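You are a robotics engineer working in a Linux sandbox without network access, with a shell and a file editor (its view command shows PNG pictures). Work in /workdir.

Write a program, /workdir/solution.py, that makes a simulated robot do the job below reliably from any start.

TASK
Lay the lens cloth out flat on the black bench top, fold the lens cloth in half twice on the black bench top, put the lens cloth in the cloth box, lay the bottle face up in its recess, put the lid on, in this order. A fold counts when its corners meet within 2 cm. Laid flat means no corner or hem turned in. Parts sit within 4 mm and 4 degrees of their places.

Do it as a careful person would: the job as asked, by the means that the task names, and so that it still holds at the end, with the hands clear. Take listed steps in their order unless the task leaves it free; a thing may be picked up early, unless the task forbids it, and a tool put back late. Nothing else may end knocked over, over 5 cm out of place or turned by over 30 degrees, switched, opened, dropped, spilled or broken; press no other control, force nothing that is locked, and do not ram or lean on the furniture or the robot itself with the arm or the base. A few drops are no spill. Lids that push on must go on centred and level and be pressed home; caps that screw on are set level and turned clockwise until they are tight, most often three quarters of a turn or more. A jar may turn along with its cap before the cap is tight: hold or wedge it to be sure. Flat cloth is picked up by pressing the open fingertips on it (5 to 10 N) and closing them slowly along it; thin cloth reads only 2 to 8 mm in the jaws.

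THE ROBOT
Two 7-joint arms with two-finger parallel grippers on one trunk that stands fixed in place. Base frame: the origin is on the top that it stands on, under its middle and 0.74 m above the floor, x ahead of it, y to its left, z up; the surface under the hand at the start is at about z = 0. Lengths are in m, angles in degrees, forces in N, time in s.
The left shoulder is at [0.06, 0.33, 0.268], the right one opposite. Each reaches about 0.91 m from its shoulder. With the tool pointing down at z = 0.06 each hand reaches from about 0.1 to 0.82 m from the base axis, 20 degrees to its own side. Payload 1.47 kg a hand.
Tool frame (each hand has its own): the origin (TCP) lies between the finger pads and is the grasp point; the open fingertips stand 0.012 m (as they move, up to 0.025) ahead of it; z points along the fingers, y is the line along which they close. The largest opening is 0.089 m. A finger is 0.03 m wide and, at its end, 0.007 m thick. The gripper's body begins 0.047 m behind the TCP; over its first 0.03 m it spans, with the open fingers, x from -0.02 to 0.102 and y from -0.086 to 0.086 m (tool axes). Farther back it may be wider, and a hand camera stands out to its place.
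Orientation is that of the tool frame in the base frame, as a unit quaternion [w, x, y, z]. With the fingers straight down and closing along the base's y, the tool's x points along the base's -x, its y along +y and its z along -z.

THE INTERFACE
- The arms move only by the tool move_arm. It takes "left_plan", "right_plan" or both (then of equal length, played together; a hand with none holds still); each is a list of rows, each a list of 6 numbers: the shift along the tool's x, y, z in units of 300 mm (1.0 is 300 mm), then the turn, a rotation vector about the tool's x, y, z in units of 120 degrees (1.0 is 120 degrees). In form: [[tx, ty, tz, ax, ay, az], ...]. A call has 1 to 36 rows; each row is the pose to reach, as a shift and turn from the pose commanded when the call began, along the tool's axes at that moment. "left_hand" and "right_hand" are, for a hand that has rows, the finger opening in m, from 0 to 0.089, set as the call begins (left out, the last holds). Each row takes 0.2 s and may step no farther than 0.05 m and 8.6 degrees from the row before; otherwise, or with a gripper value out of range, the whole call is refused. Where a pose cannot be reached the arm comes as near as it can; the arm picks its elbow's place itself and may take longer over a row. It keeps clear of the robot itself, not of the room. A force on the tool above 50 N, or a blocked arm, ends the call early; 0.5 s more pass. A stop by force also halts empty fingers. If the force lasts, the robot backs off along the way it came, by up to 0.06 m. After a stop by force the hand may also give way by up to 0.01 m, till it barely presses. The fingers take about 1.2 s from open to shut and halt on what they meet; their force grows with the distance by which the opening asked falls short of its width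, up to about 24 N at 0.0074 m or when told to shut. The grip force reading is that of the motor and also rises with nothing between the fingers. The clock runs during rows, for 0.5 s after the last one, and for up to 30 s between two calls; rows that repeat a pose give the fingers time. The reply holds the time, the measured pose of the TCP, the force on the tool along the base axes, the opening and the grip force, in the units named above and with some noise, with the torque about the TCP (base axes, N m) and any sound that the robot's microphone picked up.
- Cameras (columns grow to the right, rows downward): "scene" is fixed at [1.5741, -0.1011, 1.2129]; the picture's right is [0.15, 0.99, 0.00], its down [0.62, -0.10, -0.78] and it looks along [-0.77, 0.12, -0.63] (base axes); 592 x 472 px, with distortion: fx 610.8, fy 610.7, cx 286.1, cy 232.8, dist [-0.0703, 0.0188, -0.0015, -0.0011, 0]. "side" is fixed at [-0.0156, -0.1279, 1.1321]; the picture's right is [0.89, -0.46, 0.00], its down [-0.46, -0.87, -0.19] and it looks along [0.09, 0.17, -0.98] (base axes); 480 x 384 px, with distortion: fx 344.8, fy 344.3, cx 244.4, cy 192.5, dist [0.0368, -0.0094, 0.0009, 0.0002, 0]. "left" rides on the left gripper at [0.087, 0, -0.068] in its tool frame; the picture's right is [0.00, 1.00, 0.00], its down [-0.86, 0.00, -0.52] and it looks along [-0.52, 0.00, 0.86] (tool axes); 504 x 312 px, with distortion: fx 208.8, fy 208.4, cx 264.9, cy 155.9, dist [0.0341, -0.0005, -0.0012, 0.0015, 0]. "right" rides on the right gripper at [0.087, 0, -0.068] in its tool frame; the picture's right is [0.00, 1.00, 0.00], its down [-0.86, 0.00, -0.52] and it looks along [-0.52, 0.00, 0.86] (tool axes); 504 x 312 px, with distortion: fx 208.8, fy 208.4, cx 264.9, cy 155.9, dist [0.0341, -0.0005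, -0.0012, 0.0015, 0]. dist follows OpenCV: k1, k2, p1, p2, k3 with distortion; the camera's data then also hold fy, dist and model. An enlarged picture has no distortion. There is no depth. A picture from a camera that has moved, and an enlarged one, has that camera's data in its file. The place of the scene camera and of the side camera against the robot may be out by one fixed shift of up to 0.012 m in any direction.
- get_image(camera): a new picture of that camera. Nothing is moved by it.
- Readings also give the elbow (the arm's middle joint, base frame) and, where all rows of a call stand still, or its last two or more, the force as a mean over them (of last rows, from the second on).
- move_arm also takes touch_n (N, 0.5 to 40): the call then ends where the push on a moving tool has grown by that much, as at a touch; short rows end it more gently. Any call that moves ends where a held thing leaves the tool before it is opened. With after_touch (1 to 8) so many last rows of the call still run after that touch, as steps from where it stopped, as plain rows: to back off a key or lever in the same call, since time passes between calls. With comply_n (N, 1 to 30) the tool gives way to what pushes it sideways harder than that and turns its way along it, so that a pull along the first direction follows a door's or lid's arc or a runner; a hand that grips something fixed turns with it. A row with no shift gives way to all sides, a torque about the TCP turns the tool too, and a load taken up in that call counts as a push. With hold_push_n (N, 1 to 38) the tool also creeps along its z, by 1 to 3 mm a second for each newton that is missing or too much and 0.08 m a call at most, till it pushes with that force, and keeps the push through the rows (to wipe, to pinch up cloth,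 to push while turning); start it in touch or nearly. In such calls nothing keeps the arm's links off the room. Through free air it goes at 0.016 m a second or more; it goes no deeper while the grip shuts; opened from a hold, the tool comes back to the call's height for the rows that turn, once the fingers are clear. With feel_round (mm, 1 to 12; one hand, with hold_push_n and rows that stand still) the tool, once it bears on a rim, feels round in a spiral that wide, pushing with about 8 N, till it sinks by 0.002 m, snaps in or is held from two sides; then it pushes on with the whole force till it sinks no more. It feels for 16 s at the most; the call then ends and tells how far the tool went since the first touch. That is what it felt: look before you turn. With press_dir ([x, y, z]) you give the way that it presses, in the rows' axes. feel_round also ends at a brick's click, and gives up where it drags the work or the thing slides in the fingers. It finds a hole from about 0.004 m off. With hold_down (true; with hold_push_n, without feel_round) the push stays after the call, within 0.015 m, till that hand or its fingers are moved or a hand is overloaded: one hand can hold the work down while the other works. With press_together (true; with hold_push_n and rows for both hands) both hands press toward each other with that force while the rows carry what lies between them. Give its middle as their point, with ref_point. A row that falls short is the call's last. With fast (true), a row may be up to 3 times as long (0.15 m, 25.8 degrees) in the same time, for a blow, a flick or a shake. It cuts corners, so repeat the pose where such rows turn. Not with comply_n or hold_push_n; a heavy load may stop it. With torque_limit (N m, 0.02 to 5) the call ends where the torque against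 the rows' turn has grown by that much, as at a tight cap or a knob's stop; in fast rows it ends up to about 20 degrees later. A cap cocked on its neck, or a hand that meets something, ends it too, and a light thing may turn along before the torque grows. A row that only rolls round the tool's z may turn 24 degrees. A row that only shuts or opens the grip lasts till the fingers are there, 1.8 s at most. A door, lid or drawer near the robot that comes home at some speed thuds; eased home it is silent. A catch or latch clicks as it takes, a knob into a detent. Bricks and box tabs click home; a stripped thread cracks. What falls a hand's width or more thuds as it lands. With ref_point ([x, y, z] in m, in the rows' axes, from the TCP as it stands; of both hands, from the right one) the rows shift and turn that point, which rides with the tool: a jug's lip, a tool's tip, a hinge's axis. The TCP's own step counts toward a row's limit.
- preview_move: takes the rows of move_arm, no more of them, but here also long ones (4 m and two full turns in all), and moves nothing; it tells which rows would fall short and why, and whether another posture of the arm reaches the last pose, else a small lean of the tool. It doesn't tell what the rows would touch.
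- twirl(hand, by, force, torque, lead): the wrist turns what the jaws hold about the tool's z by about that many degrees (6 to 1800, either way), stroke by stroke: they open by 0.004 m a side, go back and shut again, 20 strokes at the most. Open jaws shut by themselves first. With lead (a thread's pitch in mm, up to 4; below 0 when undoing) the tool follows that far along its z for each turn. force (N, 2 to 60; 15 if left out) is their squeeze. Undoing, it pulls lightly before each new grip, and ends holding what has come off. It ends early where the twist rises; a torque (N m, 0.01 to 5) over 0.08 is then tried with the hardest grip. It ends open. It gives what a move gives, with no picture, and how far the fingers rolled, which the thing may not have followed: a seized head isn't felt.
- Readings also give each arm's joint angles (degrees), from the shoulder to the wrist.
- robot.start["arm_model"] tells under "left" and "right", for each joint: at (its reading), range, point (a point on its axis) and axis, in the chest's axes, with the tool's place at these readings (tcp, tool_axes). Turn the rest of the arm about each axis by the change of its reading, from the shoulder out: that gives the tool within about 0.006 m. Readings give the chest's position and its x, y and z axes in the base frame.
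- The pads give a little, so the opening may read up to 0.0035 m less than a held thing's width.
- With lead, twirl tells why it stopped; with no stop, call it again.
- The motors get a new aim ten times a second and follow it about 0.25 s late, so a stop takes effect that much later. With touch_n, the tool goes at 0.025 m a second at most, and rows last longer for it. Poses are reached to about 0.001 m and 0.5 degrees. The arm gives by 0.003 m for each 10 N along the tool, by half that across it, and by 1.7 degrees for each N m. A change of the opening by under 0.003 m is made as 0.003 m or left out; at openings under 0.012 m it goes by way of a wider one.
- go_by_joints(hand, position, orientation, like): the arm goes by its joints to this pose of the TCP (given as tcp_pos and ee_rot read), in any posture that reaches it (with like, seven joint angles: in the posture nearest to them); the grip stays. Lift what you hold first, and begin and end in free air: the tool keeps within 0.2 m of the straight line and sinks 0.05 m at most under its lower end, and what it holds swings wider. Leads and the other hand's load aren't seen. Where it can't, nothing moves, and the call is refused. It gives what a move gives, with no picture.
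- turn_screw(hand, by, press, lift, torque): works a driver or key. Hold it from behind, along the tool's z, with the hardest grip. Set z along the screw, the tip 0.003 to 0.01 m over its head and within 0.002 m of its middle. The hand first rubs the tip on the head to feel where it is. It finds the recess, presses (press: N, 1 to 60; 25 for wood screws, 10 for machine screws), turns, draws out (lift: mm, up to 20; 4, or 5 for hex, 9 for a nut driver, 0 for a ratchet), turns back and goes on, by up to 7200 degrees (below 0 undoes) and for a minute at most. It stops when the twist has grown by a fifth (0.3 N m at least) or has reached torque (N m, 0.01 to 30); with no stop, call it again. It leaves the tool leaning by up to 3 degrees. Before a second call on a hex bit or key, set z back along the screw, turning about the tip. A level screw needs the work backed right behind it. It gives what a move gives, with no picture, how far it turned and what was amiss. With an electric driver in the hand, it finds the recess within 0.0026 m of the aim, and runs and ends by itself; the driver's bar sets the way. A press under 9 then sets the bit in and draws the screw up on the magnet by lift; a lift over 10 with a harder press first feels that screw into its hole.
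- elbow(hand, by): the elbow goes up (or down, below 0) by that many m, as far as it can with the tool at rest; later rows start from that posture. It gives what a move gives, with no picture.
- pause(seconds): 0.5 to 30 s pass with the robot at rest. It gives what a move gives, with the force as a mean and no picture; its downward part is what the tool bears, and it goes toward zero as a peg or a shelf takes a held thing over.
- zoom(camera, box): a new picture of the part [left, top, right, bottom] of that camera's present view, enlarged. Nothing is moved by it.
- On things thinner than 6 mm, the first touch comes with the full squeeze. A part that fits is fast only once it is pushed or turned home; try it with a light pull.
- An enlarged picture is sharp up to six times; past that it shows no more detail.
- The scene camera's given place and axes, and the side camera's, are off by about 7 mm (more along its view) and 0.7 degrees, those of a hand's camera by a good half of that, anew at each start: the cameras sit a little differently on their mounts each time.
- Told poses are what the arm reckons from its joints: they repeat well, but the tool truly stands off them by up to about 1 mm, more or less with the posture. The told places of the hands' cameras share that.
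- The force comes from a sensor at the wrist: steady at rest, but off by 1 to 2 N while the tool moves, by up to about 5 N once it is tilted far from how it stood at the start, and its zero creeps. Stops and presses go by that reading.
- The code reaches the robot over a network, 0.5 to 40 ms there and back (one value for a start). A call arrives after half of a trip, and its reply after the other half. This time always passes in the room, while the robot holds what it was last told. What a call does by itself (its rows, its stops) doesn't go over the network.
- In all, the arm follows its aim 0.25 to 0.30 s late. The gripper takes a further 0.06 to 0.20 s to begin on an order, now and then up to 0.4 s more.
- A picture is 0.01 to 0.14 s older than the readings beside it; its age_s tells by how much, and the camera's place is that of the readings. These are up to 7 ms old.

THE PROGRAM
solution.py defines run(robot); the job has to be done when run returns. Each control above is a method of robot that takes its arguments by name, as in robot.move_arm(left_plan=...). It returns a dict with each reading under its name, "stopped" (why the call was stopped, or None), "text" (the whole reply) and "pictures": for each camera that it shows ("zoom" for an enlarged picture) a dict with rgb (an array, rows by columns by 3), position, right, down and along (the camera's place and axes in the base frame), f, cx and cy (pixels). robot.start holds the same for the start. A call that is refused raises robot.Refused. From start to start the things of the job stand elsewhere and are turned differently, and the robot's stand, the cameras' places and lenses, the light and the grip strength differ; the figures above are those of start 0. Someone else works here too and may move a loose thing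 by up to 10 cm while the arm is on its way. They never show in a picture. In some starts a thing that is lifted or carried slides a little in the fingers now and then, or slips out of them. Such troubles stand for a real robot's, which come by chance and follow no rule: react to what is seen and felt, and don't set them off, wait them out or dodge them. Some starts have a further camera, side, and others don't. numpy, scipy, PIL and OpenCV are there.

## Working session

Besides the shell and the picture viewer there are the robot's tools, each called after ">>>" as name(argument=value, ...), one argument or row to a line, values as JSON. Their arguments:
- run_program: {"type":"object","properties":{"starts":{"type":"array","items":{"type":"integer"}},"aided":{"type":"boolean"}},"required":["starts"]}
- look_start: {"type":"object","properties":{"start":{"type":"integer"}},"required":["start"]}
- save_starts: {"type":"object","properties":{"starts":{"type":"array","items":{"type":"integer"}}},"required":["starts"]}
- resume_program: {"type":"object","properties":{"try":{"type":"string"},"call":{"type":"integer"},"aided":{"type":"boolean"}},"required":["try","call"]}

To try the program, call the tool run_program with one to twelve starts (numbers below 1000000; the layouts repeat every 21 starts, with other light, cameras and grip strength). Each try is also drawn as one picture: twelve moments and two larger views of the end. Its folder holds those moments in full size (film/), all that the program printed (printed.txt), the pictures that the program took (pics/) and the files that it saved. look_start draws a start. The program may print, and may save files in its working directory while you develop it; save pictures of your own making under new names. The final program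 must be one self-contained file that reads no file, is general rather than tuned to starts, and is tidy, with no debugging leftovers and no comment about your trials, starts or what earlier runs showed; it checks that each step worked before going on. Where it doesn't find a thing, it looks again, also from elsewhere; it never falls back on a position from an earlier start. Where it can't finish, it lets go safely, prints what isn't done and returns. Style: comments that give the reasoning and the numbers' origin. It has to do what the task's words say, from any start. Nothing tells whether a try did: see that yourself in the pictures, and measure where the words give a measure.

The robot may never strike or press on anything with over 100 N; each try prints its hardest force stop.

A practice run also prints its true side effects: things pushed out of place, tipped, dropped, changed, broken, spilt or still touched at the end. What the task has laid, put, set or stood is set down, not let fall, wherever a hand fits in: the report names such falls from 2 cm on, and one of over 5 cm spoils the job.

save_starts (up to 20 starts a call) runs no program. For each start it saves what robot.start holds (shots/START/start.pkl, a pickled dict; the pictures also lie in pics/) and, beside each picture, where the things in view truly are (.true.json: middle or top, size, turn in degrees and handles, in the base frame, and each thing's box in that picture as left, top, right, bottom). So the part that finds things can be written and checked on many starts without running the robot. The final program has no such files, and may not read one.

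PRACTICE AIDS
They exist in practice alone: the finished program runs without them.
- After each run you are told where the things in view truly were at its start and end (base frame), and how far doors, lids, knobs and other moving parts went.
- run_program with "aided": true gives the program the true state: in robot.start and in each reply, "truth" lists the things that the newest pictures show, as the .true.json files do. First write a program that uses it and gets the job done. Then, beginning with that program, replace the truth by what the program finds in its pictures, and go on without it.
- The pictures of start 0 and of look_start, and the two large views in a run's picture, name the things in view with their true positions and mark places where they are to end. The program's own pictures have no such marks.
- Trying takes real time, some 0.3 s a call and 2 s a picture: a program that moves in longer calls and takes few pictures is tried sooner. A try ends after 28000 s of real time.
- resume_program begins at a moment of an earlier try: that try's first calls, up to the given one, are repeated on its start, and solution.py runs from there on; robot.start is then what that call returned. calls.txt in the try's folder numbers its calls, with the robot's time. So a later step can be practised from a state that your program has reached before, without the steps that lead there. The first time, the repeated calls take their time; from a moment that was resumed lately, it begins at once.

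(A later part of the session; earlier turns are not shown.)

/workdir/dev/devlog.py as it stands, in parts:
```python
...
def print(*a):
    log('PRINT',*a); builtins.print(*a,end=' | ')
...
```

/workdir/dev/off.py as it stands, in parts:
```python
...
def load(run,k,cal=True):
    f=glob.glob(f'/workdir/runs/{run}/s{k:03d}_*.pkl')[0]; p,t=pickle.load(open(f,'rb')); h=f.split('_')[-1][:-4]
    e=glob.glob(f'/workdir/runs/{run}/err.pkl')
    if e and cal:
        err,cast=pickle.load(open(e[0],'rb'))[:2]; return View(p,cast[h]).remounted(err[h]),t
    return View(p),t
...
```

```bash
cd /workdir && cat src/60_job.py src/70_fold.py
```

```text
# ---------------------------------------------------------------------- job
EMPTY = 0.001      # shut jaws read less than this only with nothing between them

# How far inside a tip the fingers close, and from what opening. A small bite gets a single
# layer most often, a larger one holds more surely.
BITES = ((0.016, 0.04), (0.022, 0.05), (0.025, 0.07), (0.035, 0.06))


class Job:
    def __init__(self, robot):
        self.arms = Arms(robot)
        self.eyes = Eyes(self.arms)
        self.porter = Porter(self.arms, self.eyes)
        self.things = self.arms.things
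        self.place = None

    # ------------------------------------------------------------ getting ready
    def survey(self):
        arms, eyes = self.arms, self.eyes
        for hand, thing in (("left", BOX), ("right", LID)):
            self.park()
            self.things[thing] = eyes.calibrate(hand, thing, eyes.find(hand, thing))
        self.porter.locate(BOTTLE, "right")
        # The flat cloth goes at the bench's front edge, clear of the box, and as nearly between
        # the shoulders as that allows, because both hands must work close to them.
        box_edge = corners_of(self.things[BOX], *BOX.size[:2])[:, 1].min()
        self.place = np.array([BENCH_FRONT - CLOTH / 2 - 0.01, min(0.04, box_edge - CLOTH / 2 - 0.04)])

    def make_room(self):
        """Moves the bottle and the lid out of the cloth's way, if they are in it."""
        zone = (np.r_[self.place + [0.02, 0], 0], (CLOTH + 0.11, CLOTH + 0.14))
        lid_aside = np.array([0.385, self.place[1] - 0.345, 0])
        lid_goes = apart(self.things[LID], LID.size, *zone) < 0
        taken = [zone] + [(lid_aside, np.add(LID.size, 0.02))] * int(lid_goes)
        bottle = self.things[BOTTLE]
        if any(apart(bottle, BOTTLE.size, *area) < 0 for area in taken):
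            # The room that is left lies round the right column; the bench ends 0.955 right of the box.
            arm, taken = self.arms.arm["right"], taken + [(self.things[LID], LID.size)]
            spots = [np.r_[arm.shoulder[:2] + radius * towards(heading), heading + askew] for radius in (0.16, 0.19, 0.22)
                     for heading in range(-90, 91, 10) for askew in (0, bottle[2] - arm.heading(bottle))]
            spots = [spot for spot in spots if spot[1] > self.things[BOX][1] - 0.88
                     and all(apart(spot, BOTTLE.size, *area) > 0.01 for area in taken)]
            self.porter.shift(BOTTLE, sorted(spots, key=lambda spot: dist(spot[:2], bottle[:2])))
        if lid_goes:
            self.porter.shift(LID, [lid_aside])

    # ------------------------------------------------------------ handling cloth
    def holds(self, *hands):
        return all(EMPTY < self.arms.opening(h) < 0.012 for h in hands)

    def see_cloth(self, hand, xy=None, height=0.44):
        """The outline of the whole cloth, seen from above."""
        for place in [self.place if xy is None else xy] + SEARCH[hand]:
            try:
                for _ in range(3):
                    outline = Outline(self.eyes.look(hand, np.array(place), height, 0.25, 0))
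                    if outline.true.mean() > 0.97 or dist(outline.middle, place) < 0.03:
                        return outline
                    place = outline.middle
            except Trouble as trouble:
                print(f"looking for the cloth: {trouble}")
        raise Trouble("the cloth is not to be seen")

    def _closing_yaw(self, hand, xy, inward):
        """Closing along inward, with the cloth towards the other hand's side if the wrist allows."""
        yaw = inward + 90 * SIDE[hand]
        return yaw if abs(wrap(yaw - self.arms.arm[hand].heading(xy))) < 125 else yaw + 180

    def pinch(self, spots, opening):
        """Presses the open fingertips on the cloth ({hand: (xy, yaw)}), closes them slowly, and lifts
        a little. Returns whether all hands hold."""
        arms = self.arms
        poses = {h: arms.grasp_pose(h, xy, TIPS_DOWN, yaw) for h, (xy, yaw) in spots.items()}
        hands = list(poses)
        arms.move({h: [raised(q, 0.09), raised(q, 0.04)] for h, q in poses.items()}, grip=opening)
        arms.move({h: raised(q, 0.02) for h, q in poses.items()}, exact=True, touch_n=4)
        arms.grip(hands, opening, rest=2, hold_push_n=8)
        for narrower in (0.03, 0.014, 0.0):
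            self._squeeze(hands, narrower, hold_push_n=8)
        # A finger that drags on the bare bench spends part of the squeeze; a second try gets it all.
        weak = [h for h in hands if arms.now[h + "_grip_force"] < 12 and self.holds(h)]
        if weak:
            self._squeeze(weak, 0.009)
            self._squeeze(weak, 0.0)
        try:
            arms.rise(hands, 0.05)
        except Slip:
            return False
        return self.holds(*hands)

    def _squeeze(self, hands, opening, **options):
        try:
            self.arms.grip(hands, opening, **options)
        except Slip:  # cloth that bunches up between the fingers is taken for a loss
            self.arms.grip(hands, opening, **options)

    def take(self, hand, tip, bites=BITES):
        """Pinches the cloth at that tip. Returns the tip as it was last seen."""
        for bite, opening in bites:
            yaw = self._closing_yaw(hand, tip.xy, tip.inward)
            closer = Outline(self.eyes.look(hand, tip.xy, 0.21, 0.09, yaw)).farthest(tip.inward + 180, tip.xy)
            if dist(closer.xy, tip.xy) > 0.041:
                raise Trouble("the cloth has moved")
            tip = closer
            xy = tip.xy + bite * towards(tip.inward)
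            if self.pinch({hand: (xy, self._closing_yaw(hand, xy, tip.inward))}, opening):
                return tip
            self.let_go(hand)
        raise Trouble("the cloth could not be pinched")

    def let_go(self, *hands):
        self.arms.grip(hands, 0.04)
        self.arms.rise(hands, 0.12, fast=True)

    def wipe_off(self, ways, length=0.045):
        """Lets go and strokes the pinched fold out, each hand along its bearing."""
        arms = self.arms
        arms.grip(list(ways), 0.03)
        strokes = {}
        for h in ways:
            stroke = [arms.arm[h].eased(shifted(arms.at(h), t * towards(ways[h]))) for t in np.linspace(0, length, 4)]
            strokes[h] = [raised(q, touch_height(q, 0.03) + 0.003) for q in stroke]
        arms.move(strokes)
        arms.rise(list(ways), 0.12, fast=True)

    def stretch(self, pair, first, last):
        """Parts the hands (pair(half span) gives their poses) until the cloth pulls, which it does all at
        once. Returns half the span at which it was last slack."""
        arms = self.arms
        forces = []
        for half in np.arange(first, last, 0.005):
            poses = pair(half)
            arms.move(poses, rest=2)
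            between = unit(poses["left"][:3] - poses["right"][:3])
            forces.append(np.subtract(arms.now["right_mean force"], arms.now["left_mean force"]) @ between / 2)
            if forces[-1] - forces[0] > 0.9:
                break
        if not self.holds(*HANDS):
            raise Slip("the cloth has slipped")
        return half - 0.005

    # ------------------------------------------------------------ laying it flat
    def pinchable(self, hand, xy):
        """Whether that hand can get its fingers down there, clear of the other things."""
        if xy[0] > BENCH_FRONT or self.arms.arm[other(hand)].radius(xy) < 0.22:
            return False
        if any(outside(xy[None], frame, *thing.size[:2])[0] < 0.038 for thing, frame in self.things.items()):
            return False
        return 0.17 < self.arms.arm[hand].radius(xy) < 0.70 and np.hypot(*xy) > 0.14

    def first_hold(self, outline, preferred):
        """Takes the cloth by its most outstanding tip. Returns the hand that has it."""
        choices = [(dist(tip.xy, outline.middle) - 0.001 * tip.angle - 0.1 * abs(self.arms.arm[h].radius(tip.xy) - 0.4)
                    + 0.05 * (h == preferred), h, tip)
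                   for tip in outline.tips(170) for h in HANDS if self.pinchable(h, tip.xy + 0.02 * towards(tip.inward))]
        for _, hand, tip in sorted(choices, key=lambda choice: -choice[0]):
            try:
                self.arms.park(other(hand))
                self.take(hand, tip)
                return hand
            except Trouble as trouble:
                print(f"taking the cloth: {trouble}")
                self.recover()
        raise Trouble("no tip of the cloth is in reach")

    def trail(self, hand):
        """Lets the cloth hang from the hand and trails it down on the bench, so that what hung lowest,
        which is a corner, becomes its tail. Returns the outline and the tail's index in it."""
        arms, y, side = self.arms, self.place[1], SIDE[hand]
        way = [pose((0.37, y + side * out), z) for out, z in ((-0.14, 0.47), (0.08, 0.32), (0.24, 0.17), (0.34, 0.095))]
        arms.move({hand: [raised(arms.at(hand), 0.12), raised(way[0], 0.25)]})
        arms.move({hand: way[0]}, step=0.016, rest=3)  # slowly, or it leaves the bench swinging
        arms.move({hand: way[1:]})
        if not self.holds(hand):
            raise Slip("the cloth has slipped")
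        outline = Outline(self.eyes.look(other(hand), np.array([0.36, y - side * 0.03]), 0.38, 0.25, 0))
        return outline, int(np.argmax(np.linalg.norm(outline.points - arms.at(hand)[:2], axis=1)))

    def unfurl(self, outline):
        """From any state to one with a free hem. One hand gets a corner, the other a point on a hem near
        the opposite corner. The cloth hangs folded along the line between them; as that misses the
        diagonal, the larger part juts out with two neighbouring corners when it is laid down."""
        arms = self.arms
        keeper = "right" if self.place[1] > -0.04 else "left"  # it will end the farther from its column
        hand = self.first_hold(outline, other(keeper))
        for trails in range(4):
            outline, tail = self.trail(hand)
            axis = outline.points[tail] - arms.at(hand)[:2]
            print("trail", hand, round(np.linalg.norm(axis), 3))
            # only from a corner does the cloth trail much longer than a hem
            if hand == keeper and (np.linalg.norm(axis) > 0.35 or trails > 1):
                break
            self.take(other(hand), outline.tip(tail))
            self.let_go(hand)
            arms.park(hand)
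            hand = other(hand)
        beside = (tail + np.r_[-80:-55, 55:80]) % len(outline.points)
        sideways = np.abs((outline.points[beside] - outline.points[tail]) @ left_of(unit(axis)))
        self.take(other(hand), outline.tip(beside[np.argmax(sideways)]), bites=BITES[1:])
        apex = 35 * SIDE[hand]
        middle = self.place - [0.055, 0.03 * (hand == "left")]

        def pair(half, ahead=0.22, z=0.32):
            return {h: pose(middle + ahead * towards(apex) + half * towards(apex + 90 * SIDE[h]), z, apex) for h in HANDS}

        arms.move({h: [raised(arms.at(h), 0.14), pair(0.13)[h]] for h in HANDS})
        half = self.stretch(pair, 0.13, 0.21)
        print("diagonal", round(2 * half, 3))
        arms.move({h: [pair(half, ahead, z)[h] for ahead, z in ((0.25, 0.29), (0.19, 0.24), (0.02, 0.07), (0, 0.04))] for h in HANDS})
        self.let_go(*HANDS)

    def open_hem(self, outline):
        """The best hem to lift the cloth by, as ({hand: corner}, which way to lay it), or None.
        The cloth keeps the same face up, or its corners would be left turned over: so it is
        laid towards the robot (-1) or away from it (1) as it lies beyond the hem or before it."""
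        choices = []
        for left, right in permutations(outline.tips(130), 2):
            ahead = wrap(bearing(left.xy - right.xy) - 90)
            corners = {"left": left, "right": right}
            if not (0.25 < dist(left.xy, right.xy) < 0.335 and abs(ahead) < 115
                    and all(self.pinchable(h, tip.xy + 0.02 * towards(tip.inward)) for h, tip in corners.items())):
                continue
            for way in (1, -1):
                askew = [abs(wrap(tip.inward - ahead + SIDE[h] * (90 + 45 * way))) for h, tip in corners.items()]
                blunt = [abs(tip.angle - 90) for tip in corners.values()]
                cramped = [max(0, 0.22 - self.arms.arm[h].radius(tip.xy)) for h, tip in corners.items()]
                if max(askew) < 32 and max(blunt) < 40 and (way == 1 or abs(ahead) < 50):
                    choices.append((sum(blunt) + 0.3 * sum(askew) + 0.1 * abs(ahead) + 400 * sum(cramped), corners, way))
        return min(choices, key=lambda choice: choice[0])[1:] if choices else None

    def spread(self, corners, way):
        """Lifts the cloth by two corners so that it hangs open, and lays it down."""
        arms = self.arms
        yaws = {}
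        arms.park(*HANDS)
        for hand in sorted(HANDS, key=lambda h: arms.arm[h].radius(corners[h].xy)):
            inward = self.take(hand, corners[hand]).inward
            yaws[hand] = arms.at(hand)[3] + wrap(-SIDE[hand] * (90 + 45 * way) - inward)
        x, y = self.place

        def pair(half, ahead=0.05, z=0.345):
            # close to the shoulders the wrists lean forward, side by side
            lean = np.clip((0.06 - ahead) * 700 * z, 0, 42)
            return {h: pose((x + ahead, y + half * SIDE[h]), z, yaws[h], (lean, 0)) for h in HANDS}

        # the hem swings round its middle, so that the hands keep their distance
        askew = bearing(arms.at("left")[:2] - arms.at("right")[:2]) - 90
        halfway = {h: (raised(arms.at(h), 0.09) + pair(0.12, 0.04, 0.2)[h]) / 2 for h in HANDS}
        middle = (halfway["left"][:2] + halfway["right"][:2]) / 2
        arms.move({h: [raised(arms.at(h), 0.09), np.r_[middle + 0.13 * towards(askew / 2 + 90 * SIDE[h]), halfway[h][2:]],
                       pair(0.12, 0.04, 0.2)[h], pair(0.115)[h]] for h in HANDS})
        half = self.stretch(pair, 0.115, 0.155)
        print("hem", round(2 * half, 3))
        # The lower hem touches down at the square's other side. From there the hands come down at
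        # 45 degrees, so the cloth is laid without sliding, and at the end they draw it just taut.
        course = [(-0.175, 0.335), (-0.15, 0.305), (0.105, 0.05), (0.13, 0.032)]
        arms.move({h: pair(half, way * course[0][0], course[0][1])[h] for h in HANDS}, rest=2)
        arms.move({h: [pair(half, way * ahead, z)[h] for ahead, z in course[1:]] for h in HANDS}, step=0.035)
        self.wipe_off({h: SIDE[h] * (90 - 45 * way) for h in HANDS}, 0.035)

    def recover(self):
        """Sets down whatever cloth the hands hold, and clears them away."""
        arms = self.arms
        holding = [h for h in HANDS if arms.opening(h) < 0.012]
        if holding and max(arms.at(h)[2] for h in holding) > 0.07:
            arms.rise(holding, 0.12)
            arms.move({h: [pose(self.place + [0, 0.12 * SIDE[h]], z) for z in (max(arms.at(h)[2], 0.12), 0.06)] for h in holding})
        if holding:
            arms.grip(holding, 0.04)
        arms.rise(HANDS, 0.12)
        self.park()

    def park(self):
        try:
            self.arms.park("right", "left")
        except Trouble:
            self.arms.park("left", "right")

    def flatten(self):
        """Works until the cloth lies flat. Returns its frame."""
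        spreads = 0
        for _ in range(5):
            try:
                self.arms.park("left")
                outline = self.see_cloth("right")
                frame, stray, gaps = outline.fit(CLOTH, CLOTH)
                print(f"share {outline.share:.2f} stray {stray:.3f} {(gaps*1000).round()}")
                if stray < 0.008 and gaps.max() < 0.010:
                    return frame
                hem = self.open_hem(outline) if outline.share > 0.45 and spreads < 3 else None
                if hem:
                    spreads += 1
                    self.spread(*hem)
                else:
                    spreads = 0
                    self.unfurl(outline)
            except Trouble as trouble:
                print(f"laying the cloth flat: {trouble}")
                self.recover()
        raise Trouble("the cloth would not lie flat")


# ------------------------------------------------------------------ folding
HALF = CLOTH / 2
OVERHANG = 0.03  # so much of the folded cloth juts over the bench's edge to be taken by its faces
CLAMP_X = BENCH_FRONT + 0.007
CLAMPED = BENCH_FRONT + OVERHANG - CLAMP_X


class Folder(Job):
    def clamp(self, lanes, sideways=0.0):
        """Takes cloth that juts over the bench's edge by its faces, each hand at its y."""
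        arms = self.arms
        poses = {h: tip_pose((CLAMP_X, y), -0.001, 90 * SIDE[h], (45, sideways * SIDE[h])) for h, y in lanes.items()}
        for h, q in poses.items():
            arms.hop(h, arms.arm[h].eased(shifted(raised(q, 0.12), [0.0, 0])))
        arms.move({h: [shifted(raised(q, z), [out, 0]) for out, z in ((0.02, 0.07), (0.02, q[2] - 0.002))] for h, q in poses.items()},
                  grip=0.06, exact=True)
        arms.move(poses, exact=True)
        arms.grip(list(poses), 0.0)
        print("clamp", [arms.opening(h) for h in poses], arms.robot.n)

    def first_fold(self, frame):
        arms = self.arms
        line = wrap(frame[2], 90)
        spots = {h: (frame[:2] + (HALF - 0.02) * SIDE[h] * towards(line), line) for h in HANDS}
        self.park()
        for h in ("right", "left"):
            arms.hop(h, raised(arms.grasp_pose(h, spots[h][0], TIPS_DOWN, line), 0.12))
        if not self.pinch(spots, 0.04):
            raise Slip("the cloth could not be pinched")
        lane = min(0, self.place[1] + 0.07)
        way = -1 if lane > -0.02 else 1
        half = dist(arms.at("left")[:2], arms.at("right")[:2]) / 2

        def pair(along, z):
            return {h: pose((BENCH_FRONT + OVERHANG - HALF + half * SIDE[h], lane + way * along), z) for h in HANDS}

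        arms.rise(HANDS, HALF + 0.04, step=0.02)
        arms.move(pair(-HALF / 2 - 0.05, HALF + 0.03), step=0.02, rest=3)
        course = [(-HALF / 2 - 0.015, HALF - 0.01), (HALF / 2 - 0.075, 0.05), (HALF / 2 - 0.015, 0.034)]
        arms.move({h: [pair(along, z)[h] for along, z in course] for h in HANDS}, step=0.025)
        arms.grip(HANDS, 0.03)
        arms.rise(HANDS, 0.14)

    def second_fold(self, frame):
        arms = self.arms
        lane = frame[1] + (BENCH_FRONT - frame[0]) * np.tan(np.radians(wrap(frame[2], 180)))
        self.park()
        self.clamp({h: lane + 0.055 * SIDE[h] for h in ("right", "left")}, 12)
        hang = CLOTH - CLAMPED

        def pair(x, z, tilt=0.0, y=lane, yaw=0.0):
            return {h: tip_pose((x, y) + 0.055 * towards(yaw + 90 * SIDE[h]), z, yaw + 90 * SIDE[h], (tilt, 12 * SIDE[h])) for h in HANDS}

        def go(*stops, **options):
            arms.move({h: [pair(*stop)[h] for stop in stops] for h in HANDS}, **options)

        go((BENCH_FRONT - 0.02, 0.06, 35), (BENCH_FRONT - 0.05, 0.18, 10), (BENCH_FRONT - 0.03, hang + 0.03), step=0.025)
        go((BENCH_FRONT + 0.02, hang + 0.02), step=0.015, rest=2)
        side(arms.robot, np.array([0.5, lane, 0.15]), 0.2)
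        go((BENCH_FRONT + 0.02, hang - 0.02), (BENCH_FRONT - 0.15, 0.16), (BENCH_FRONT - 0.26, 0.11), step=0.025, rest=1)
        points = Outline(self.eyes.snap("right", np.array([BENCH_FRONT - 0.07, lane, 0]), 0.12)).points
        end = points[(np.abs(points[:, 1] - lane) < 0.055) & (points[:, 0] > points[:, 0].max() - 0.03)]
        slope, x = np.polyfit(end[:, 1] - lane, end[:, 0], 1)
        sides = points[np.abs(points[:, 0] - x + 0.04) < 0.01, 1]
        y, yaw = (sides.min() + sides.max()) / 2, -np.degrees(np.arctan(slope))
        print("end", x, y, yaw, np.ptp(sides), TC(arms.robot).tolist())
        go((x - 0.14, 0.125, 10, y, yaw), (x - 0.045, 0.045, 45, y, yaw), (x - CLAMPED + 0.002, 0.016, 45, y, yaw), step=0.02)
        side(arms.robot, np.array([0.45, lane, 0.02]), 0.12)
        self.unclamp(HANDS)

    def unclamp(self, hands):
        arms = self.arms
        arms.grip(hands, 0.016)
        arms.move({h: np.r_[arms.at(h)[:3] - rotation(arms.at(h)).apply([0, 0, 0.05]), arms.at(h)[3:]] for h in hands}, step=0.015, exact=True)
        arms.rise(hands, 0.13)

    def push_out(self, frame):
        arms = self.arms
        q = pose((frame[0] - HALF / 2 - 0.035, frame[1]), 0.04, 0)
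        arms.hop("right", raised(q, 0.12))
        arms.move({"right": raised(q, 0.03)}, grip=0.08, rest=2)
        arms.move({"right": raised(q, 0.005)}, exact=True, touch_n=3)
        q = arms.at("right")
        q[2] += 0.001
        arms.move({"right": [q, np.r_[BENCH_FRONT + OVERHANG - HALF - 0.014, q[1:]]]}, step=0.008, exact=True)
        arms.move({"right": [shifted(arms.at("right"), [-0.01, 0]), shifted(raised(arms.at("right"), 0.12), [-0.01, 0])]})

    def stow(self, frame):
        arms = self.arms
        self.park()
        self.clamp({"left": frame[1]})
        box = self.things[BOX]
        hang = HALF - CLAMPED
        middle, way = box[:2] + COMPARTMENT * towards(box[2]), towards(box[2] - 90)

        def over(along, z, tilt=0.0):
            return tip_pose(middle + along * way, z + BOX_FLOOR, box[2], tilt * way)

        arms.move({"left": [tip_pose((BENCH_FRONT - out, frame[1]), z, 90, (tilt, 0))
                            for out, z, tilt in ((0.02, 0.05, 35), (0.07, 0.13, 10), (0.08, hang + 0.08, 0))]}, step=0.02)
        side(arms.robot, arms.at("left")[:3] - [0, 0, 0.08], 0.12)
        arms.move({"left": over(-0.06, hang + 0.08)}, step=0.02, rest=2)
        del self.things[BOX]
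        arms.move({"left": over(-0.085, hang + 0.015)}, step=0.015, rest=1)
        arms.move({"left": [over(-0.07, hang - 0.008), over(0.02, 0.045, 20), over(HALF / 2 - CLAMPED, 0.016, 28)]}, step=0.015)
        side(arms.robot, arms.at("left")[:3], 0.12)
        self.unclamp(["left"])
        self.things[BOX] = box
```

```bash
cd /workdir && cat dev/devlog.py dev/f3.py dev/t11.py dev/fake.py dev/lib7.py dev/exp5.py dev/off.py dev/lg.sh dev/mont.py; cat dev/f2.py
```

```text
# ---- development only
import time, pickle, builtins
np.set_printoptions(precision=3, suppress=True, linewidth=200)
_log=open('log.txt','w',buffering=1)
def log(*a): builtins.print(*a,file=_log)
class Spy:
    def __init__(s,robot):
        s._r=robot; s.start=dict(robot.start); s.Refused=robot.Refused; s.t0=time.time(); s.n=0; s.truth={}; s.k=0; s.t=0
        if 'arm_model' not in s.start:
            s.start['arm_model']=ARM_MODEL
        s._truth(s.start)
    def _truth(s,r):
        for t in r.get('truth') or []:
            if 'centre' in t: s.truth[t['name']]=t
    def __getattr__(s,name):
        def call(**kw):
            r=getattr(s._r,name)(**kw); s.n+=1; s._truth(r); s.t=r.get('time',s.t)
            hs=[h for h in HANDS if h+'_plan' in kw or kw.get('hand')==h]
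            log('[#%d %.0fs real %.0f] %s'%(s.n,s.t,time.time()-s.t0,name),{k:(len(v) if k.endswith('plan') else v) for k,v in kw.items() if k not in('position','orientation','like','hand')})
            if name!='preview_move':
              for h in hs:
                w,x,y,z=r[h+'_ee_rot']
                log('    ',h,pose_of(r[h+'_tcp_pos'],Rot.from_quat([x,y,z,w])),'F',r[h+'_force'],'w',r[h+'_gripper_width'],r[h+'_grip_force'],'j',[int(x) for x in r[h+'_joint angles']])
            extra=[l for l in r['text'].split('\n') if not l.startswith(('time:','left_','right_','chest','left joints allow','right joints allow','stops so far','hardest press'))]
            if extra and hs: log('   !!',extra)
            if name=='zoom': s.keep(kw['camera'],r['pictures']['zoom'])
            return r
        return call
    def cloth(s):
        t=s.truth.get('lens cloth')
        if t: log('   cloth',t['own_corners'],t['lies_open'],'top',t['top_z'])
        return t
    def keep(s,name,pic,marks=(),z=0.):
        t=s.cloth(); im=pic['rgb'].copy()
        if t:
            for i,u in enumerate(project(pic,t['own_corners'])):
                if np.abs(u).max()<3000:
                    cv2.putText(im,str(i),(int(u[0])+3,int(u[1])),0,0.6,(255,0,0),2); cv2.circle(im,(int(u[0]),int(u[1])),2,(255,0,0),-1)
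        for m in marks:
            u=project(pic,[m[0],m[1],z]); cv2.circle(im,(int(u[0]),int(u[1])),5,(0,0,255),2)
        s.k=s.n
        cv2.imwrite('s%03d_%s.png'%(s.k,name),im[:,:,::-1])
        pickle.dump((pic,dict(s.truth)),open('s%03d_%s.pkl'%(s.k,name),'wb'))
ARM_MODEL= {'left': {'at': [69.17, -42.2, -40.83, 129.87, -26.18, 85.11, -141.07], 'range': [[-175.0, 175.0], [-116.0, 118.0], [-175.0, 175.0], [-3.0, 181.0], [-175.0, 175.0], [-95.0, 178.0], [-175.0, 175.0]], 'point': [[0.06, 0.33, 0.0], [0.06, 0.33, 0.0], [-0.01, 0.514, 0.2171], [0.0326, 0.4987, 0.2438], [0.3241, 0.3071, 0.284], [0.3241, 0.3071, 0.284], [0.3833, 0.2593, 0.1871]], 'axis': [[0.0, 0.0, -1.0], [0.9347, 0.3555, 0.0], [0.2388, -0.6278, -0.7408], [0.535, 0.7217, -0.4392], [-0.7751, 0.6262, 0.0848], [0.6285, 0.7778, 0.0004], [-0.0006, -0.0001, 1.0]], 'slides': [False, False, False, False, False, False, False], 'tcp': [0.3833, 0.2593, 0.0373], 'tool_axes': [[-1.0, 0.0002, -0.0006], [0.0002, 1.0, 0.0001], [0.0006, 0.0001, -1.0]]}, 'right': {'at': [50.14, -17.7, -12.27, 114.66, -3.75, 82.61, -141.08], 'range': [[-175.0, 175.0], [-116.0, 118.0], [-175.0, 175.0], [-3.0, 181.0], [-175.0, 175.0], [-95.0, 178.0], [-175.0, 175.0]], 'point': [[0.06, -0.33, 0.0], [0.06, -0.33, 0.0], [0.0029, -0.3984, 0.2792], [0.0428, -0.368, 0.2948], [0.318, -0.1524, 0.3278], [0.318, -0.1524, 0.3278], [0.3772, -0.1046, 0.2308]], 'axis': [[0.0, 0.0, 1.0], [-0.7676, 0.641, 0.0], [-0.1948, -0.2333, 0.9527], [-0.6202, 0.7817, 0.0646], [0.7718, 0.6229, -0.1276], [-0.6281, 0.7781, -0.0003], [0.001, 0.0004, -1.0]], 'slides': [False, False, False, False, False, False, False], 'tcp': [0.3774, -0.1045, 0.081], 'tool_axes': [[-1.0, 0.0002, -0.001], [0.0002, 1.0, 0.0004], [0.001, 0.0004, -1.0]]}}

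def project(pic,X):
    d=(np.asarray(X,float)-pic['position'])@np.array([pic['right'],pic['down'],pic['along']]).T
    z=np.maximum(d[...,2],1e-6)
    return np.stack([pic['cx']+pic['f']*d[...,0]/z,pic['cy']+pic['f']*d[...,1]/z],-1)
def run(robot):
    try: main(Spy(robot))
    except Exception as e:
        import traceback; log(traceback.format_exc()); builtins.print('EXC',repr(e)[:100])
def print(*a):
    log('PRINT',*a); builtins.print(*a,end=' | ')
def save(J): pickle.dump((J.eyes.error,J.eyes.cast,(J.things[BOX],J.things[LID],J.things[BOTTLE],J.place)),open('err.pkl','wb'))
def resume(r):
    J=Folder(r); e,c,t=STATE
    J.eyes.error={k:np.array(v) for k,v in e.items()}; J.eyes.cast={k:np.array(v) for k,v in c.items()}
    J.things[BOX],J.things[LID],J.things[BOTTLE],J.place=[np.array(x) for x in t]; save(J)
    return J
def watch(J,names):
    r=J.arms.robot
    for n in names:
        def w(n=n,f=getattr(J,n)):
            def g(*a,**k):
                log('BEGIN',n,r.n); builtins.print('%s#%d'%(n,r.n),end=' '); return f(*a,**k)
            return g
        setattr(J,n,w())
    f0=J.see_cloth
    def see(*a,**k):
        o=f0(*a,**k); t=r.truth.get('lens cloth')
        if t: log('STATE',r.n,t['lies_open']); builtins.print('[#%d open %s]'%(r.n,t['lies_open']),end=' ')
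        return o
    J.see_cloth=see
def TC(r): return np.array(r.truth['lens cloth']['own_corners'])
def side(r,p,rad=0.14,tag=None):
    pic=r.start['pictures']['scene'] if 'scene' in r.start['pictures'] else r.get_image(camera='scene')['pictures']['scene']
    u=project(pic,p); d=pic['f']*rad/dist(pic['position'],p)
    r.zoom(camera='scene',box=[int(u[0]-d),int(u[1]-d),int(u[0]+d),int(u[1]+d)])
def stack(r,tag):
    c=TC(r); print(tag,'#%d'%r.n,(c*1000).round().astype(int).tolist(),'top',r.truth['lens cloth']['top_z'])
def main(r):
    J=resume(r); A=J.arms; E=J.eyes
    def look(xy,l,w,tag):
        A.park('left'); o=J.see_cloth('right',np.array(xy),0.36 if w<0.3 else 0.44); f,s,g=o.fit(l,w); print(f,round(s,3),g); stack(r,tag); return f
    f=look(J.place,CLOTH,CLOTH,'flat')
    J.first_fold(f)
    f=look((0.39,0),CLOTH,HALF,'f1')
    J.second_fold(f)
    f=look((0.42,0),HALF,HALF,'f2')
    J.push_out(f)
    f=look((0.45,0),HALF,HALF,'push')
    J.stow(f)
    B=J.things[BOX]; E.look('left',B[:2]+[COMPARTMENT,0],0.3,0.13,0); stack(r,'box')
exec(open('/workdir/dev/fake.py').read())
side=lambda *a:None
class O:
    def __init__(s,v):
        r=corners_of(np.array([0.42,LANE,0]),0.16,0.16); s.points=np.vstack([np.linspace(r[i-1],r[i],100) for i in range(4)])
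Outline=O; TC=lambda r:np.zeros(1); Job=Folder; Fake.n=0
for yb in (-0.17,-0.07,0.03,0.18):
    J=job(yb); J.eyes.snap=lambda *a:None; LANE=min(0,J.place[1]+0.07)
    for n,f in (('first_fold',np.r_[J.place,0]),('second_fold',np.array([0.39,LANE,0])),('push_out',np.array([0.42,LANE,0])),('stow',np.array([0.46,LANE,0]))):
        try: J.park(); getattr(J,n)(f)
        except Trouble as t: print(yb,n,where(t))
    for h in HANDS: 
        q=tip_pose((CLAMP_X,LANE+0.055*SIDE[h]),0,90*SIDE[h],(45,12*SIDE[h])); print(h,J.arms.arm[h].strain(q[:3],q[None,4:]),J.arms.arm[h].posture(q).round())
exec(open('/workdir/dev/off.py').read())
class Fake:
    class Refused(Exception): pass
    def __init__(s,start=5,verbose=True):
        s.start=pickle.load(open(f'/workdir/shots/{start}/start.pkl','rb')); s.v=verbose
        ch=np.array(s.start['chest position']); s.arm={h:Arm(h,s.start['arm_model'][h],ch) for h in HANDS}
        s.j={h:np.array(s.start[h+'_joint angles'],float) for h in HANDS}; s.w={h:0.089 for h in HANDS}
    def reply(s):
        r=dict(stopped=None,text='')
        for h in HANDS:
            p,R=s.arm[h].forward(s.j[h])[:2]; x,y,z,w=Rot.from_matrix(R).as_quat()
            r.update({h+'_tcp_pos':p,h+'_ee_rot':[w,x,y,z],h+'_joint angles':s.j[h],h+'_gripper_width':max(s.w[h],0.002),h+'_grip_force':20,h+'_mean force':[0,0,0],h+'_force':[0,0,0]})
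        return r
    def get_image(s,camera): return s.start
    def go_by_joints(s,hand,like,**k): s.j[hand]=np.array(like); return s.reply()
    def move_arm(s,**k):
        for h in HANDS:
            if h+'_plan' in k:
                p,R=s.arm[h].forward(s.j[h])[:2]; R=Rot.from_matrix(R)
                for row in k[h+'_plan']:
                    q=pose_of(p+R.apply(np.array(row[:3])*0.3),R*Rot.from_rotvec(np.array(row[3:])*120,degrees=True)); s.j[h]=s.arm[h].follow(s.j[h],q)
                s.w[h]=k.get(h+'_hand',s.w[h])
                if s.v and len(k[h+'_plan'])>3: print('  ',h,q.round(2),s.j[h].round().astype(int),'room %.3f'%s.arm[h].room(s.j[h]))
        return s.reply()
def job(yb,verbose=False):
    J=Job(Fake(verbose=verbose)); J.park(); J.things.update({BOX:np.array([0.305,yb+0.35,0])})
    J.place=np.array([0.3425,min(0.04,yb+0.35-0.3025)])
    def take(hand,tip,bites=None):
        A=J.arms; yaw=J._closing_yaw(hand,tip.xy,tip.inward); A.hop(hand,A.view_pose(hand,tip.xy,0.21,[yaw]))
        xy=tip.xy+0.016*towards(tip.inward); J.pinch({hand:(xy,yaw)},0.04); print('   take',hand,A.at(hand).round(2)); return tip
    J.take=take
    return J

def layout(s):
    T={}
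    for f in glob.glob(f'/workdir/shots/{s}/pics/*.true.json'):
        for t in json.load(open(f))['things']:
            if 'centre' in t: T[t['name']]=t
    l=T['box lid']; b=T['cleaner bottle']
    return T['cloth box']['centre'][1]-0.35,np.r_[l['centre'][:2],l['yaw']+90],np.r_[b['centre'][:2],b['yaw']]
def where(t):
    import traceback; return str(t)+' '+str([(f.name,f.lineno) for f in traceback.extract_tb(t.__traceback__)][1:4])
def why(A,h,j):
    arm=A.arm[h]; b=arm.balls(j)
    d=dict(wall=(b[:,0]-WALL_X-b[:,3]),pole=np.hypot(b[:,0],b[:,1])-POLE_RADIUS-b[:,3])
    o={k:(round(v.min(),3),int(v.argmin())) for k,v in d.items()}; o['col']=round(gap_between(b[:4],b[-7:]),3); o['cam']=round(b[-1,2]-b[-1,3],3); o['all']=round(A.room(h,j),3); o['gap']=round(A.gap({h:j}),3)
    return {k:(tuple(map(float,v)) if isinstance(v,tuple) else float(v)) for k,v in o.items()}
def press(J,h,q,f,w=0.0,**k):
    A=J.arms; z=touch_height(q,w)
    A.move({h:[raised(q,0.06),raised(q,z+0.008)]},grip=w,rest=2); A.move({h:raised(q,z-0.006)},exact=True,touch_n=2)
    A.grip([h],w,rest=2,hold_push_n=f,**k)
def rep(r,tag):
    c=TC(r); print(tag,'#%d'%r.n,'z',(c[:,2]*1000).round().astype(int),'sides',[int(1000*dist(c[i,:2],c[(i+1)%4,:2])) for i in range(4)],'diag',[int(1000*dist(c[i,:2],c[i+2,:2])) for i in range(2)],'top',r.truth['lens cloth']['top_z'],r.truth['lens cloth']['lies_open'])
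def iron(J,corner,out,f=3,first=0.06,last=0.012):
    A=J.arms; h='left' if towards(out)[1]>0 else 'right'; g=other(h); u=towards(out)
    yaw=J._closing_yaw(h,corner,out+180)
    qs=[A.arm[h].eased(pose(corner+t*u,TIPS_DOWN,A.arm[h].yaw_near(corner,yaw))) for t in (-first,last)]
    q=np.r_[qs[0][:4],qs[1][4:]]; A.park(g); A.hop(h,A.arm[h].eased(raised(q,0.12))); A.grip([h],0.0)
    for d in (0.24,0.30,0.36):
        try: a=A.grasp_pose(g,corner-d*u,TIPS_DOWN,A.arm[g].heading(corner-d*u)); A.hop(g,A.arm[g].eased(raised(a,0.12))); break
        except Trouble as t: print(t)
    press(J,g,a,10,0.03,hold_down=True)
    press(J,h,q,f)
    A.move({h:shifted(A.at(h),(first+last)*u)},step=0.012,exact=True,hold_push_n=f)
    A.rise(HANDS,0.12)
def rep(r,tag):
    c=TC(r); m=(c[0,:2]+c[2,:2])/2
    print(tag,'#%d'%r.n,'z',(c[:,2]*1000).round().astype(int),[int(1000*dist(c[i,:2],c[(i+1)%4,:2])) for i in range(4)],'d02',int(1000*dist(c[0,:2],c[2,:2])),'s',[int(222.7-1000*dist(c[i,:2],m)) for i in (1,3)],'top',r.truth['lens cloth']['top_z'],r.truth['lens cloth']['lies_open'])
def main(r):
    J=Job(r); J.survey(); save(J)
    watch(J,['unfurl','spread'])
    J.make_room(); save(J)
    J.flatten()
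    print('FLAT at',r.t)
import pickle,numpy as np,glob,json,sys
for f in sorted(glob.glob('/workdir/src/*.py')): exec(open(f).read())
np.set_printoptions(precision=4,suppress=True,linewidth=200)
def load(run,k,cal=True):
    f=glob.glob(f'/workdir/runs/{run}/s{k:03d}_*.pkl')[0]; p,t=pickle.load(open(f,'rb')); h=f.split('_')[-1][:-4]
    e=glob.glob(f'/workdir/runs/{run}/err.pkl')
    if e and cal:
        err,cast=pickle.load(open(e[0],'rb'))[:2]; return View(p,cast[h]).remounted(err[h]),t
    return View(p),t
def ortho(v,F,a,b,z,res=0.00025,grid=0.01):
    al=np.arange(a[0],a[1],res); ac=np.arange(b[0],b[1],res)
    im=np.ascontiguousarray(np.clip(np.moveaxis(v.sample(np.array(F,float),al,ac,z),0,2),0,255).astype(np.uint8))
    for x in np.arange(np.ceil(a[0]/grid),a[1]/grid-.01):
        r=int(round((x*grid-a[0])/res)); im[r,::6]=(255,0,0); cv2.putText(im,'%d'%(x*grid*1000),(2,r),0,0.35,(255,255,0))
    for y in np.arange(np.ceil(b[0]/grid),b[1]/grid-.01):
        c=int(round((y*grid-b[0])/res)); im[::6,c]=(255,0,0); cv2.putText(im,'%d'%(y*grid*1000),(c,12),0,0.35,(255,255,0))
    return im
#!/bin/bash
# lg.sh run n : last n call lines, compact
grep -v "^   cloth" runs/$1/log.txt | awk '/^Traceback/{exit} {print}' | tail -$2 | sed -E "s/real [0-9]+//; s/'//g; s/ +/ /g" | cut -c1-190
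grep -E "line [0-9]+, in" runs/$1/log.txt | sed -E 's/.*in //' | tr '\n' '>' ; echo
import sys,cv2,numpy as np,os
def mont(files,out,cols=3,W=600):
    ims=[]
    for f in files:
        im=cv2.imread(f); im=cv2.resize(im,(W,int(im.shape[0]*W/im.shape[1])),interpolation=cv2.INTER_CUBIC if W>im.shape[1] else cv2.INTER_AREA)
        cv2.putText(im,os.path.basename(f)[:-4],(4,14),0,0.5,(0,0,255),1)
        ims.append(im)
    rows=[]
    for k in range(0,len(ims),cols):
        r=ims[k:k+cols]; H=max(i.shape[0] for i in r)
        r=[np.pad(i,((0,H-i.shape[0]),(0,0),(0,0))) for i in r]
        while len(r)<cols: r.append(r[0]*0)
        rows.append(np.hstack(r))
    cv2.imwrite(out,np.vstack(rows))
if __name__=='__main__':
    mont(sys.argv[4:],sys.argv[1],int(sys.argv[2]),int(sys.argv[3]))
def press(J,h,q,f,w=0.0,**k):
    A=J.arms; z=touch_height(q,w)
    A.move({h:[raised(q,0.06),raised(q,z+0.008)]},grip=w,rest=2); A.move({h:raised(q,z-0.006)},exact=True,touch_n=2)
    A.grip([h],w,rest=2,hold_push_n=f,**k)
def rep(r,tag):
    c=TC(r); print(tag,'#%d'%r.n,'z',(c[:,2]*1000).round().astype(int),'sides',[int(1000*dist(c[i,:2],c[(i+1)%4,:2])) for i in range(4)],'diag',[int(1000*dist(c[i,:2],c[i+2,:2])) for i in range(2)],'top',r.truth['lens cloth']['top_z'],r.truth['lens cloth']['lies_open'])
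def iron(J,corner,out,f=3,first=0.06,last=0.012):
    A=J.arms; h='left' if towards(out)[1]>0 else 'right'; g=other(h); u=towards(out)
    yaw=J._closing_yaw(h,corner,out+180)
    qs=[A.arm[h].eased(pose(corner+t*u,TIPS_DOWN,A.arm[h].yaw_near(corner,yaw))) for t in (-first,last)]
    q=np.r_[qs[0][:4],qs[1][4:]]; A.park(g); A.hop(h,A.arm[h].eased(raised(q,0.12))); A.grip([h],0.0)
    for d in (0.24,0.30,0.36):
        try: a=A.grasp_pose(g,corner-d*u,TIPS_DOWN,A.arm[g].heading(corner-d*u)); A.hop(g,A.arm[g].eased(raised(a,0.12))); break
        except Trouble as t: print(t)
    press(J,g,a,10,0.03,hold_down=True)
    press(J,h,q,f)
    A.move({h:shifted(A.at(h),(first+last)*u)},step=0.012,exact=True,hold_push_n=f)
    A.rise(HANDS,0.12)
def rep(r,tag):
    c=TC(r); m=(c[0,:2]+c[2,:2])/2
    print(tag,'#%d'%r.n,'z',(c[:,2]*1000).round().astype(int),[int(1000*dist(c[i,:2],c[(i+1)%4,:2])) for i in range(4)],'d02',int(1000*dist(c[0,:2],c[2,:2])),'s',[int(222.7-1000*dist(c[i,:2],m)) for i in (1,3)],'top',r.truth['lens cloth']['top_z'],r.truth['lens cloth']['lies_open'])
def double(J,middle,line,half,hang,way,goal,opening,yaws,drag=0.03,splay=0):
    A=J.arms
    spots={h:(middle+half*SIDE[h]*towards(line),yaws[h]) for h in HANDS}
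    P={h:pose(spots[h][0],TIPS_DOWN,A.arm[h].yaw_near(*spots[h]),splay*SIDE[h]*towards(line)) if splay else A.grasp_pose(h,spots[h][0],TIPS_DOWN,spots[h][1]) for h in HANDS}
    for h in ('right','left'):
        A.hop(h,raised(P[h],0.12))
    g=A.grasp_pose; A.grasp_pose=lambda h,*a:P[h]
    ok=J.pinch(spots,opening); A.grasp_pose=g
    print('pinch',ok,[A.opening(h) for h in HANDS],'#%d'%A.robot.n)
    q0={h:A.at(h) for h in HANDS}
    def pair(xy,z): return {h:np.r_[q0[h][:2]-middle+xy,z,q0[h][3:]] for h in HANDS}
    A.move(pair(middle,hang+0.04),step=0.02,rest=2)
    side(A.robot,np.r_[middle,0.1])
    u=towards(way); hem=goal-hang/2*u
    A.move(pair(hem-(0.02+drag)*u,hang+0.03),step=0.02,rest=3)
    course=[(0.015-drag,hang-0.01),(hang-0.045-drag,0.05),(hang-0.015,0.034)]
    A.move({h:[pair(hem+a*u,z)[h] for a,z in course] for h in HANDS},step=0.025)
    print('laid #%d'%A.robot.n)
    A.grip(HANDS,0.03); A.rise(HANDS,0.14)
    J.park()
    o=J.see_cloth('right',goal,0.36); c=TC(A.robot); print('#%d'%A.robot.n,(c*1000).round().astype(int).tolist(),A.robot.truth['lens cloth']['top_z'])
    return o
def side(r,p,rad=0.14,tag=None):
    pic=r.start['pictures']['scene'] if 'scene' in r.start['pictures'] else r.get_image(camera='scene')['pictures']['scene']
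    u=project(pic,p); d=pic['f']*rad/dist(pic['position'],p)
    r.zoom(camera='scene',box=[int(u[0]-d),int(u[1]-d),int(u[0]+d),int(u[1]+d)])
def box_in(J,f,out,bite=0.02,opening=0.05):
    A=J.arms; h='left'; r=A.robot; J.park()
    p=f[:2]+(CLOTH/4-bite)*towards(out); yaw=out+90
    A.hop(h,raised(A.grasp_pose(h,p,TIPS_DOWN,yaw),0.12))
    print('pinch',J.pinch({h:(p,yaw)},opening),A.opening(h),'#%d'%r.n)
    q=A.at(h); A.move({h:[shifted(raised(q,0.17),-0.1*towards(out)),shifted(raised(q,0.25),-0.1*towards(out))]},step=0.02,rest=2); side(r,A.at(h)[:3]-[0,0,0.08])
    B=J.things[BOX]; m=B[:2]+COMPARTMENT*towards(B[2]); way=B[2]-90; u=towards(way); hang=CLOTH/2
    P=lambda a,z:pose(m+a*u,z+BOX_FLOOR,B[2])
    A.move({h:P(-0.07,0.25)},step=0.02,rest=3); del J.things[BOX]
    A.move({h:[P(-0.088,hang+0.03)]},step=0.015,rest=2)
    A.move({h:[P(-0.065,hang-0.005),P(0.025,0.058),P(0.06,0.04)]},step=0.02)
    print('laid #%d'%r.n)
    A.grip([h],0.03); A.rise([h],0.14); J.things[BOX]=B
    J.eyes.look(h,m,0.3,0.13,0); print((TC(r)*1000).round().astype(int).tolist(),r.truth['lens cloth']['top_z'],m)
def box_in2(J,f,out,bite=0.045,opening=0.07):
    A=J.arms; h='left'; r=A.robot; J.park()
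    p=f[:2]+(CLOTH/4-bite)*towards(out); yaw=out+90
    A.hop(h,raised(A.grasp_pose(h,p,TIPS_DOWN,yaw),0.12))
    print('pinch',J.pinch({h:(p,yaw)},opening),A.opening(h),'#%d'%r.n)
    wing=CLOTH/2-bite-opening/2
    q=A.at(h); A.move({h:[raised(q,wing+0.1)]},step=0.015,rest=2); side(r,A.at(h)[:3]-[0,0,0.06],0.11)
    B=J.things[BOX]; m=B[:2]+COMPARTMENT*towards(B[2]); way=B[2]-90; u=towards(way)
    P=lambda a,z:pose(m+a*u,z+BOX_FLOOR,B[2])
    A.move({h:P(-0.05,wing+0.1)},step=0.02,rest=2); del J.things[BOX]
    A.move({h:[P(-0.085,wing+0.045)]},step=0.015,rest=1)
    end=-CLOTH/4+wing
    A.move({h:[P(-0.068,wing+0.018),P(end-0.012,0.048),P(end,0.04)]},step=0.012)
    print('laid #%d'%r.n)
    A.move({h:P(end,0.02)},exact=True,touch_n=3)
    q=A.at(h); A.move({h:shifted(q,opening/2*u)},exact=True,step=0.0075,grip=opening,hold_push_n=4)
    A.rise([h],0.14); J.things[BOX]=B
    J.eyes.look(h,m,0.3,0.13,0); print((TC(r)*1000).round().astype(int).tolist(),r.truth['lens cloth']['top_z'],m)
def box_in3(J,f,out,opening=0.055,gap=0.004):
    A=J.arms; h='left'; r=A.robot; J.park(); v=towards(out)
    p=f[:2]+(CLOTH/4+gap-opening/2)*v; yaw=out+90
    q=A.grasp_pose(h,p,TIPS_DOWN,yaw); q[4:]-=4*v
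    A.hop(h,raised(q,0.12)); A.move({h:[raised(q,0.09),raised(q,0.045)]},grip=opening)
    A.move({h:raised(q,0.015)},exact=True,touch_n=4); A.grip([h],opening,rest=2,hold_push_n=6)
    w=opening
    for n in (0.042,0.028,0.014,0.0):
        try: A.move({h:shifted(A.at(h),-(w-max(n,0.008))/2*v)},exact=True,grip=n,hold_push_n=6)
        except Slip: A.grip([h],n,hold_push_n=6)
        w=n
    A.rise([h],0.05); print('pinch',A.opening(h),A.now['left_grip_force'],'#%d'%r.n)
    wing=CLOTH/2-opening+gap
    q=A.at(h); A.move({h:[shifted(raised(q,wing+0.02),-0.05*v),shifted(raised(q,wing+0.1),-0.05*v)]},step=0.015,rest=2); side(r,A.at(h)[:3]-[0,0,0.06],0.11)
    B=J.things[BOX]; m=B[:2]+COMPARTMENT*towards(B[2]); way=B[2]-90; u=towards(way)
    P=lambda a,z:pose(m+a*u,z+BOX_FLOOR,B[2])
    A.move({h:P(-0.05,wing+0.1)},step=0.02,rest=2); del J.things[BOX]
    A.move({h:[P(-0.09,wing+0.045)]},step=0.015,rest=1)
    end=-CLOTH/4+wing+0.005
    A.move({h:[P(-0.072,wing+0.02),P(end-0.025,0.05),P(end,0.04)]},step=0.012)
    print('laid #%d'%r.n); side(r,A.at(h)[:3],0.11)
    A.grip([h],0.02); A.move({h:[P(end+0.02,0.042),P(end+0.04,0.06)]},step=0.012)
    A.rise([h],0.14); J.things[BOX]=B
    J.eyes.look(h,m,0.3,0.13,0); print((TC(r)*1000).round().astype(int).tolist(),r.truth['lens cloth']['top_z'],m)
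def main(r):
    J=resume(r); A=J.arms; E=J.eyes
    o=J.see_cloth('right',np.array([0.34,0]),0.36)
    f,stray,gaps=o.fit(CLOTH,CLOTH/2); print(f,stray,gaps)
    line=wrap(f[2],180)+90; A.park('right')
    o=double(J,f[:2],line,0.055,CLOTH/2,line-90,np.array([0.42,0.0]),0.06,dict(left=line,right=line-180),splay=12,drag=0.08)
    f,stray,gaps=o.fit(CLOTH/2,CLOTH/2); print(f,stray,gaps)
    box_in3(J,f,wrap(f[2],90))
```

View /workdir/start0/pics/000_scene.png

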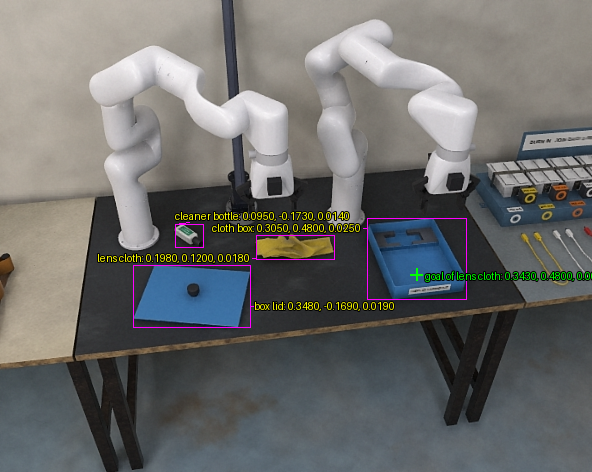

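```bash
cd /workdir && ls runs | tail -20; python3 -c "
import json
d=json.load(open('shots/2/pics/'+sorted([f for f in __import__('os').listdir('shots/2/pics') if 'true' in f])[0]))
print(json.dumps(d)[:3000])"
```

```text
026_start2
027_start2
028_start2
029_start0
029_start13
029_start16
029_start18
029_start3
029_start6
030_start18
031_start18
032_start18
033_start18
034_start18
035_start18
036_start18
037_start2
038_start2
039_start2
040_start2
{"time_s": 0.0, "things": [{"name": "lens cloth", "centre": [0.244, 0.02, 0.02], "corners": [[0.199, 0.159, 0.001], [0.225, -0.079, 0.019], [0.269, -0.081, 0.007], [0.251, 0.161, 0.008]], "top_z": 0.061, "own_corners": [[0.269, -0.047, 0.001], [0.246, 0.034, 0.001], [0.214, 0.162, 0.001], [0.307, 0.046, 0.001]], "lies_open": 0.2, "box": [34, -11, 166, 24]}, {"name": "black bench top", "top": [0.165, 0.03, 0.0], "size": [1.21, 0.69], "yaw": 90.0}, {"name": "cloth box", "top": [0.343, 0.38, 0.004], "size": [0.2, 0.196], "yaw": 90.0}, {"name": "cleaner bottle", "centre": [0.023, -0.206, 0.014], "size": [0.108, 0.034, 0.028], "yaw": -93.0, "tilt": 0, "foot_top_z": [0.0, 0.028]}, {"name": "box lid", "centre": [0.331, -0.409, 0.019], "size": [0.214, 0.284, 0.038], "yaw": 87.0, "tilt": 0, "foot_top_z": [0.0, 0.038]}, {"name": "cloth box", "centre": [0.305, 0.38, 0.025], "size": [0.21, 0.28, 0.05], "yaw": 90.0, "tilt": 0, "foot_top_z": [0.0, 0.05], "box": [288, -11, 479, 125]}]}
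```

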